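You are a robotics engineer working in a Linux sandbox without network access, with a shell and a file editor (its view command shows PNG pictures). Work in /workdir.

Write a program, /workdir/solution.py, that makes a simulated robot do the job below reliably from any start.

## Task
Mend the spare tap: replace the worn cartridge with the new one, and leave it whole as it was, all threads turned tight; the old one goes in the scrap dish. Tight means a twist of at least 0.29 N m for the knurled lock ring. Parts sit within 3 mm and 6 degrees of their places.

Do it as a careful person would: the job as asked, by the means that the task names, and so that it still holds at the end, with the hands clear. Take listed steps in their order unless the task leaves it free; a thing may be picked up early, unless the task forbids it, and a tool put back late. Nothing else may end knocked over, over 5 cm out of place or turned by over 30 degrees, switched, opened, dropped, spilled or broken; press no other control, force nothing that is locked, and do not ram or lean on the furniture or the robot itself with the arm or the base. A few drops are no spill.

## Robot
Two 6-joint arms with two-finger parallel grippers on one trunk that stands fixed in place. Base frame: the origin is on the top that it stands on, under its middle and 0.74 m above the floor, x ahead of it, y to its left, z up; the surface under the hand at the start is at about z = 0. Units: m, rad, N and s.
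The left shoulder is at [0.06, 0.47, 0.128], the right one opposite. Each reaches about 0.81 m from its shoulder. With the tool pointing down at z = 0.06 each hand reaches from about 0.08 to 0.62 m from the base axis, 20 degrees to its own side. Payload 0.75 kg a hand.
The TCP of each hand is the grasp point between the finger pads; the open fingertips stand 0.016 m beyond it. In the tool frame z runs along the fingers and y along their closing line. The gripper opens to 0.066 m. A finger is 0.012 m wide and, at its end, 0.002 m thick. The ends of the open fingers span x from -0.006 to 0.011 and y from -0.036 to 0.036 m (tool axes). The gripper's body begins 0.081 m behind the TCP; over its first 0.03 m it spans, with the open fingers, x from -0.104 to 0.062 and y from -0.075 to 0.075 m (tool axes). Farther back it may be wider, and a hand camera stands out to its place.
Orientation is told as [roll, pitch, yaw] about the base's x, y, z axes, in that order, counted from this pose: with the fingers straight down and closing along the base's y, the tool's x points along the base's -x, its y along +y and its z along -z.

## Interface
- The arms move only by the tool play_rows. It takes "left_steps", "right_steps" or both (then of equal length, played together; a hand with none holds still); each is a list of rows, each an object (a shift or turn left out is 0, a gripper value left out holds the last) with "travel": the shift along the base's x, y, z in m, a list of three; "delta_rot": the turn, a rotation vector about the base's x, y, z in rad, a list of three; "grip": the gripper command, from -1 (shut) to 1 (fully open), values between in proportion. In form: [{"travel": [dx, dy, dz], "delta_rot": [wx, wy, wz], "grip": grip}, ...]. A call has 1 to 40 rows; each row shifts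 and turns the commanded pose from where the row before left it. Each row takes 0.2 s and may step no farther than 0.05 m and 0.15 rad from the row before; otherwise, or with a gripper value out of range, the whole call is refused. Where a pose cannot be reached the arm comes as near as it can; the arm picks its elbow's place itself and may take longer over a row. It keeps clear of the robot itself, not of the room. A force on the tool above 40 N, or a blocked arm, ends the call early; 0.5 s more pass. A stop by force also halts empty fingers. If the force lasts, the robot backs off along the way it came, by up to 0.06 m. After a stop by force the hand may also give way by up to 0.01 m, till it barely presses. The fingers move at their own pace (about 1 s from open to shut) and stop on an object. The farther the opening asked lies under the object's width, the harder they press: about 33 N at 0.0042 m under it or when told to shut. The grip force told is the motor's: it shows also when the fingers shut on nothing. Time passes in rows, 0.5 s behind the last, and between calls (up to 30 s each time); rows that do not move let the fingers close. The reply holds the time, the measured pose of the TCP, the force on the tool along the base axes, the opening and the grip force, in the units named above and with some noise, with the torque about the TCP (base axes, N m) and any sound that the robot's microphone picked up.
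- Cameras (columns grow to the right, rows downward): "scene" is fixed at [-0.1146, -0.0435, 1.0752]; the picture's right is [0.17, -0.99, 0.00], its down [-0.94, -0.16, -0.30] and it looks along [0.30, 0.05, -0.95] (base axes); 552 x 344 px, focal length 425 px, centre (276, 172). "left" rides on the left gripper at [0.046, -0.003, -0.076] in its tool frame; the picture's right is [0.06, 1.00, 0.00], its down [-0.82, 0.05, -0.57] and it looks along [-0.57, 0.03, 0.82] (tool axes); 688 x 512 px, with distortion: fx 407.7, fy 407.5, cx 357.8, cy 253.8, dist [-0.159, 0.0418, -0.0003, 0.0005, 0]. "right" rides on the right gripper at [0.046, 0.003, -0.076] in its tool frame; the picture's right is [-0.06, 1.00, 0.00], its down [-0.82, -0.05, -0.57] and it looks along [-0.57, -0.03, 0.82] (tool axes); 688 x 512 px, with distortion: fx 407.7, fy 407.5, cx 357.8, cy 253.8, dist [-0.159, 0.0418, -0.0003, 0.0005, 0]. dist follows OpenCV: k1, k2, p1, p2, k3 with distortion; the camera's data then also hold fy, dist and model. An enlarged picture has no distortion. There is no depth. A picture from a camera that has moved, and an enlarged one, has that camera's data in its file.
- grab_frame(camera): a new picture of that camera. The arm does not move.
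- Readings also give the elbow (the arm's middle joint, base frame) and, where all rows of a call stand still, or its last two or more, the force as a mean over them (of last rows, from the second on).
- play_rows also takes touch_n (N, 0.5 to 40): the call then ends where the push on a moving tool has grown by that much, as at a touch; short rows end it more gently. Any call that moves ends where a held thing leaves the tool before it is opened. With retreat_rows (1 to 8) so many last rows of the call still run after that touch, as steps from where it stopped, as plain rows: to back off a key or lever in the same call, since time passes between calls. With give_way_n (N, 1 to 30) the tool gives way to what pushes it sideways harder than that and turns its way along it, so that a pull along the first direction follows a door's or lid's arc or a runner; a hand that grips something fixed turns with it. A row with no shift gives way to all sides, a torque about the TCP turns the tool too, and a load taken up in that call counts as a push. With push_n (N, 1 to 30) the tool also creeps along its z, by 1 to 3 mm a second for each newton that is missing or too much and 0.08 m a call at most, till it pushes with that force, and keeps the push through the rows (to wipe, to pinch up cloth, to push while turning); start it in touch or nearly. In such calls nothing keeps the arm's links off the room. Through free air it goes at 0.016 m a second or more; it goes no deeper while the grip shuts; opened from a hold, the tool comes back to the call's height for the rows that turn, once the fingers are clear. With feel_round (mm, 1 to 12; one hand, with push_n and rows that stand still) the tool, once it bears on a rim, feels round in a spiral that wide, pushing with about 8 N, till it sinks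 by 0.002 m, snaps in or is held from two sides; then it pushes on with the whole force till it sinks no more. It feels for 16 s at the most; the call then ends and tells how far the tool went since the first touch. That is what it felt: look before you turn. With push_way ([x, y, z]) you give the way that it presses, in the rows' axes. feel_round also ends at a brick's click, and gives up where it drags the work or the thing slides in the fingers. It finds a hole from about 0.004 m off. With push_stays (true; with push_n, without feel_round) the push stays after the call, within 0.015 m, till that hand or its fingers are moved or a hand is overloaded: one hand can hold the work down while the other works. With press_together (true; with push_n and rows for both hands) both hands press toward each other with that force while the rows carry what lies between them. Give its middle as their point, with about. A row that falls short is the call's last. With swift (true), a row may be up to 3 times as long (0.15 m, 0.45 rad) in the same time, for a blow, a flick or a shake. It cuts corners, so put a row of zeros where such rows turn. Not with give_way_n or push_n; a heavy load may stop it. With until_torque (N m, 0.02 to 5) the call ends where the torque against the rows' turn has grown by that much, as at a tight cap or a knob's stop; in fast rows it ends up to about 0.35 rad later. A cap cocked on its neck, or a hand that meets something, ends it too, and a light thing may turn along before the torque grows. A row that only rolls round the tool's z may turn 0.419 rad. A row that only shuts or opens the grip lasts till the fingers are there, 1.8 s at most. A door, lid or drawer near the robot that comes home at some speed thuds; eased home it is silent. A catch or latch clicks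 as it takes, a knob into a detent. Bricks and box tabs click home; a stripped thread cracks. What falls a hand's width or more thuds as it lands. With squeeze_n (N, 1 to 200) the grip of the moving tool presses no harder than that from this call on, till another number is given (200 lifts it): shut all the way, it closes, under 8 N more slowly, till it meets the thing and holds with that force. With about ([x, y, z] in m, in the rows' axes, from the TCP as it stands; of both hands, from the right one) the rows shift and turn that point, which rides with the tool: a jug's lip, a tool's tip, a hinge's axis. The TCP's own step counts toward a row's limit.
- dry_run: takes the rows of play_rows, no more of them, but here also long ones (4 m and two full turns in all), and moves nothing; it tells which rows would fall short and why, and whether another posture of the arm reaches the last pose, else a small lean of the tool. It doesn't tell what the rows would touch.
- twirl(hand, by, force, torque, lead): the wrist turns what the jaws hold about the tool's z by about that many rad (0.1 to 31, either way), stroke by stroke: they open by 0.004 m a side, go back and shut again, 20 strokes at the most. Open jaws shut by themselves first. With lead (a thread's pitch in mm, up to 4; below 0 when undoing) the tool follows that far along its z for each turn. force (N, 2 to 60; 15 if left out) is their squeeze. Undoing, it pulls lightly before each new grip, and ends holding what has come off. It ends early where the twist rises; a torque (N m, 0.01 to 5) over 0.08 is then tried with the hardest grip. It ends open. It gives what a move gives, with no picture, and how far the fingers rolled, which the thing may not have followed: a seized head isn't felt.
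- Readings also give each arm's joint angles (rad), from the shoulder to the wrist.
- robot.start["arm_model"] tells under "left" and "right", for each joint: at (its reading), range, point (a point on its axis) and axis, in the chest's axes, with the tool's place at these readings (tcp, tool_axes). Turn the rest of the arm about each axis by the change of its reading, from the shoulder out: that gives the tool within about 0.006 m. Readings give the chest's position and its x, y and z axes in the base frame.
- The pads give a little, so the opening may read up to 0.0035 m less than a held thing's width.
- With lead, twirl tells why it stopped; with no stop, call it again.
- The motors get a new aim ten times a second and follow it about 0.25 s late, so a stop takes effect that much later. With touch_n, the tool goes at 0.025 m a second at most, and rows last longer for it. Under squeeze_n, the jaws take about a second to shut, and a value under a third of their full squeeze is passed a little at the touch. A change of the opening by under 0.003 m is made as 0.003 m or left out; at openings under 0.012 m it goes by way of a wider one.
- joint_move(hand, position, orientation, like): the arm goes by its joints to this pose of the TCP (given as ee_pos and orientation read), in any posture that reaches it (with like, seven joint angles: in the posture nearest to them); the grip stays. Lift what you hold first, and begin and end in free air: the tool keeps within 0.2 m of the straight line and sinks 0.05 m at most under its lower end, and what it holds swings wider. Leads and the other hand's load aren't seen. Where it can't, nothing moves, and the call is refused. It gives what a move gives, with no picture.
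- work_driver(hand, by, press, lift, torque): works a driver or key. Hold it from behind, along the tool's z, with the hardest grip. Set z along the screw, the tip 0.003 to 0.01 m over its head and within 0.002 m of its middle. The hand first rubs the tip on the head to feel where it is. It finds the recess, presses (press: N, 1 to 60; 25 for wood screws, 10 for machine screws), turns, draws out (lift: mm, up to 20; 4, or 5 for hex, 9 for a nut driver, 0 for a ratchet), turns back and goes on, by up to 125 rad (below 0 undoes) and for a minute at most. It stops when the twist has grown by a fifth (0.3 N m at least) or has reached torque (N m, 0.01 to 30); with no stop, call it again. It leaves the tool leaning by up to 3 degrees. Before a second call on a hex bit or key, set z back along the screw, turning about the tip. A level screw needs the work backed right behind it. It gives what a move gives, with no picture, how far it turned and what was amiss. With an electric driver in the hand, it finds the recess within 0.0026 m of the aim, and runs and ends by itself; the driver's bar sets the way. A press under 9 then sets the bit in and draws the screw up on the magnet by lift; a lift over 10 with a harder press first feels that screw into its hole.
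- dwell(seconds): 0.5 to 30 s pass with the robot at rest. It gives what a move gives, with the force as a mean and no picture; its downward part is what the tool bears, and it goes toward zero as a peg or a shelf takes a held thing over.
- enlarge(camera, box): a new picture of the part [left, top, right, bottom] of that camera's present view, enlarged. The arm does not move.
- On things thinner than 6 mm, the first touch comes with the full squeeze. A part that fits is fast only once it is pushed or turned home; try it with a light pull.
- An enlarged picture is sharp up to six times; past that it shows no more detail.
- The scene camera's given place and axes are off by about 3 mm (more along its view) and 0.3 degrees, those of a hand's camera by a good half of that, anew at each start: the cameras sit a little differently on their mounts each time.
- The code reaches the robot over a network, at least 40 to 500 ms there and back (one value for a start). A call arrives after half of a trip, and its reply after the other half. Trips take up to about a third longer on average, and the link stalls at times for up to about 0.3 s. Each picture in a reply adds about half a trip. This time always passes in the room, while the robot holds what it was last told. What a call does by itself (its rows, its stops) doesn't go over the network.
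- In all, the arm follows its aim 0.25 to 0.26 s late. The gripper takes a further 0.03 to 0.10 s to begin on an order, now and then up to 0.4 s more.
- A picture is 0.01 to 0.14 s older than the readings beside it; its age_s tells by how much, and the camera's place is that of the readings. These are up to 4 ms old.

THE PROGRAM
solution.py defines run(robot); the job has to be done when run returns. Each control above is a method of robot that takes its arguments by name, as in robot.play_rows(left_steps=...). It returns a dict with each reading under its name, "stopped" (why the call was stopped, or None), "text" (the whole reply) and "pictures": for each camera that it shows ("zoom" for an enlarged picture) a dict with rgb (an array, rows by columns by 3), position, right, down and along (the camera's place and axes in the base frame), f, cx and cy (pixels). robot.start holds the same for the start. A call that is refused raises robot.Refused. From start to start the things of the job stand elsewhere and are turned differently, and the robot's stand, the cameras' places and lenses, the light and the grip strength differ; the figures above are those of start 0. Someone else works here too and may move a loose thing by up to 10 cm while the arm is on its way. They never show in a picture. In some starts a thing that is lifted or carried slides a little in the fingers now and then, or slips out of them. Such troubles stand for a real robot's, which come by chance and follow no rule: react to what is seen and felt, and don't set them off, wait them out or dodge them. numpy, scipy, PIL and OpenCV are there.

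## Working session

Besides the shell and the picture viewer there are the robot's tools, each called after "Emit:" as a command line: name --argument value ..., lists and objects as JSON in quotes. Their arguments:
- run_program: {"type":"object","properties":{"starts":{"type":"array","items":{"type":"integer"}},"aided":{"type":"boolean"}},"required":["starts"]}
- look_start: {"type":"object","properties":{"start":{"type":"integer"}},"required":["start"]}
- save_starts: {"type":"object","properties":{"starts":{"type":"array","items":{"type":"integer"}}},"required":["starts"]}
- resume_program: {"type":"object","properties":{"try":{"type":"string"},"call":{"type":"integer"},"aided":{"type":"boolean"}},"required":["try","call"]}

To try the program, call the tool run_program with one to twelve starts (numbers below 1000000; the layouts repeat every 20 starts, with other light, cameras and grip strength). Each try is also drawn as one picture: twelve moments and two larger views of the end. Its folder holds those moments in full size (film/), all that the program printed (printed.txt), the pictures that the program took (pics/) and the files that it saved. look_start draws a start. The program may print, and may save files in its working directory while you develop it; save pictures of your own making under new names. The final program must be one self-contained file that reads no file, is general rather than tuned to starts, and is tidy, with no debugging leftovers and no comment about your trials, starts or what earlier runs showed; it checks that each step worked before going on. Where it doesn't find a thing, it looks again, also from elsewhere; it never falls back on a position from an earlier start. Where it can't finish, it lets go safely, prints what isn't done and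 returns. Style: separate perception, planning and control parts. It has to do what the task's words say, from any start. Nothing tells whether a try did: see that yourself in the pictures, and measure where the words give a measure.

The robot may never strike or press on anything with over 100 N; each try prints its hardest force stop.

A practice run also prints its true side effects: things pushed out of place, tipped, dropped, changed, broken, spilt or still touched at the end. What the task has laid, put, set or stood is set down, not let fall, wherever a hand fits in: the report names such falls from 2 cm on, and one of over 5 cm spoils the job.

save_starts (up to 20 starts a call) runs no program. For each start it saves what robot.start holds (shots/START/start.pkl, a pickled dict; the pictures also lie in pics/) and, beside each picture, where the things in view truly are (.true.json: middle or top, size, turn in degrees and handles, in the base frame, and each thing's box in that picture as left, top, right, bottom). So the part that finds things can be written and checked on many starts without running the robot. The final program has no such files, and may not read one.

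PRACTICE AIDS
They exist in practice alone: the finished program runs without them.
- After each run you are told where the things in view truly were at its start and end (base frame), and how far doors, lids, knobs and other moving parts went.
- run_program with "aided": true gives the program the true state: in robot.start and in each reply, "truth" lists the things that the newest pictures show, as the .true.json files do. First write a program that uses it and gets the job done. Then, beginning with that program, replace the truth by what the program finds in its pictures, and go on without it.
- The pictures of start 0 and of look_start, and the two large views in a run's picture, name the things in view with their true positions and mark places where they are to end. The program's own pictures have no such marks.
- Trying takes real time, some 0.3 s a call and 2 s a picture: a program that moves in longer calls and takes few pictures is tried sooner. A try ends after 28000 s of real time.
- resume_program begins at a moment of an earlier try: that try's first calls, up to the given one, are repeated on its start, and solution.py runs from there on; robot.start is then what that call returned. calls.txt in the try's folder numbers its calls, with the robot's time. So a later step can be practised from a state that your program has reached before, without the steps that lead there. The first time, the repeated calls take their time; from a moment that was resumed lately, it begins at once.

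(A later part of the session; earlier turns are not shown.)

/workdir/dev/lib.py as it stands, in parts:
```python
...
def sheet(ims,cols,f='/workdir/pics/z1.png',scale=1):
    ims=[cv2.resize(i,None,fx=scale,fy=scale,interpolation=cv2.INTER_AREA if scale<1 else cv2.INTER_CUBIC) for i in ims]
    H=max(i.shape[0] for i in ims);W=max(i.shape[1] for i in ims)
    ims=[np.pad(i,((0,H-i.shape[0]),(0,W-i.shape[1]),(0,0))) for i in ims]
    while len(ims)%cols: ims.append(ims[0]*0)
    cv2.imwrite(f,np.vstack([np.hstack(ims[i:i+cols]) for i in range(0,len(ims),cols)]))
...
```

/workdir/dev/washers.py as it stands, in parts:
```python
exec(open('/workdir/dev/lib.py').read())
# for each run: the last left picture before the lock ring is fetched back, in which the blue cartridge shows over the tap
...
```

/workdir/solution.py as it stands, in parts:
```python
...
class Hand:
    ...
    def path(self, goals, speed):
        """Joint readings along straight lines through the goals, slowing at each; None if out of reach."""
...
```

```bash
cd /workdir && cat > dev/two.py <<'EOF'
exec(open('/workdir/dev/lib.py').read())
ims=[]
for r in ('059_start928','060_start932'):
    fs=sorted(glob.glob(f'/workdir/runs/{r}/pics/*right.png'))[-5:]
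    for f in fs:
        im=cv2.resize(cv2.imread(f),(301,224),interpolation=cv2.INTER_AREA); cv2.putText(im,r[-3:]+' '+os.path.basename(f)[:3],(2,14),0,0.5,(0,255,255)); ims.append(im)
sheet(ims,5)
EOF
OMP_NUM_THREADS=1 python3 dev/two.py; cmp solution.py final_v3.py && python3 -c "import solution; print(callable(solution.run))"; grep -n -i -E "open\(|pickle|truth|aided|trial|debug|TODO|/workdir|start [0-9]" solution.py; awk 'length>120' solution.py | wc -l; grep -h -o "read 0\.[0-9]*" runs/059_*/printed.txt runs/060_*/printed.txt | sort | sed -n '1p;$p'; grep -l "Trying again" runs/059_*/printed.txt runs/060_*/printed.txt
```

```text
True
0
read 0.50
read 0.69
runs/059_start928/printed.txt
runs/060_start932/printed.txt
runs/060_start936/printed.txt
runs/060_start951/printed.txt
runs/060_start956/printed.txt
```

View /workdir/pics/z1.png

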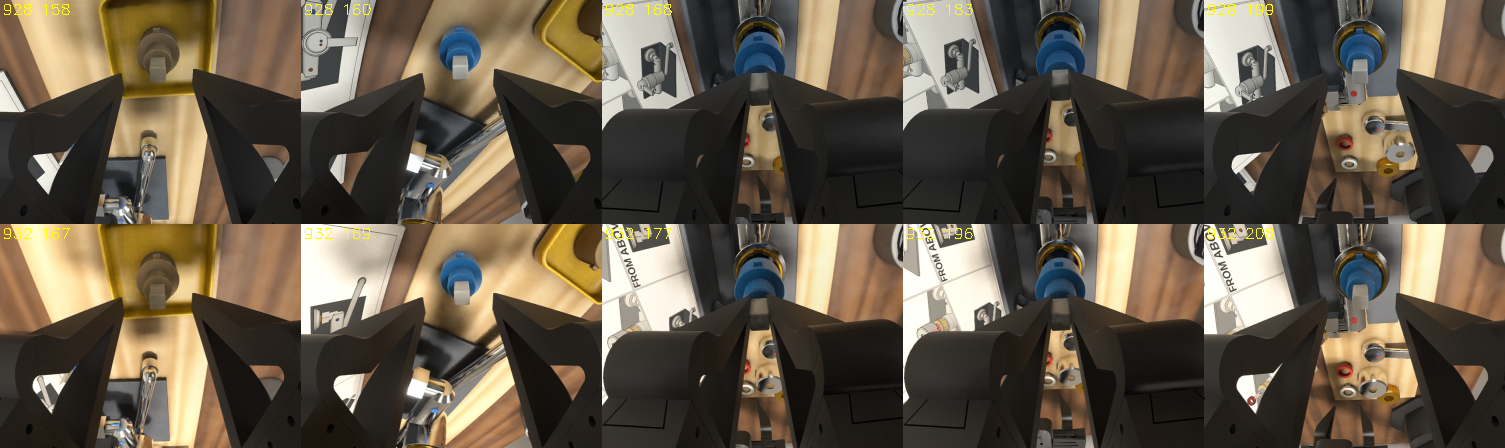

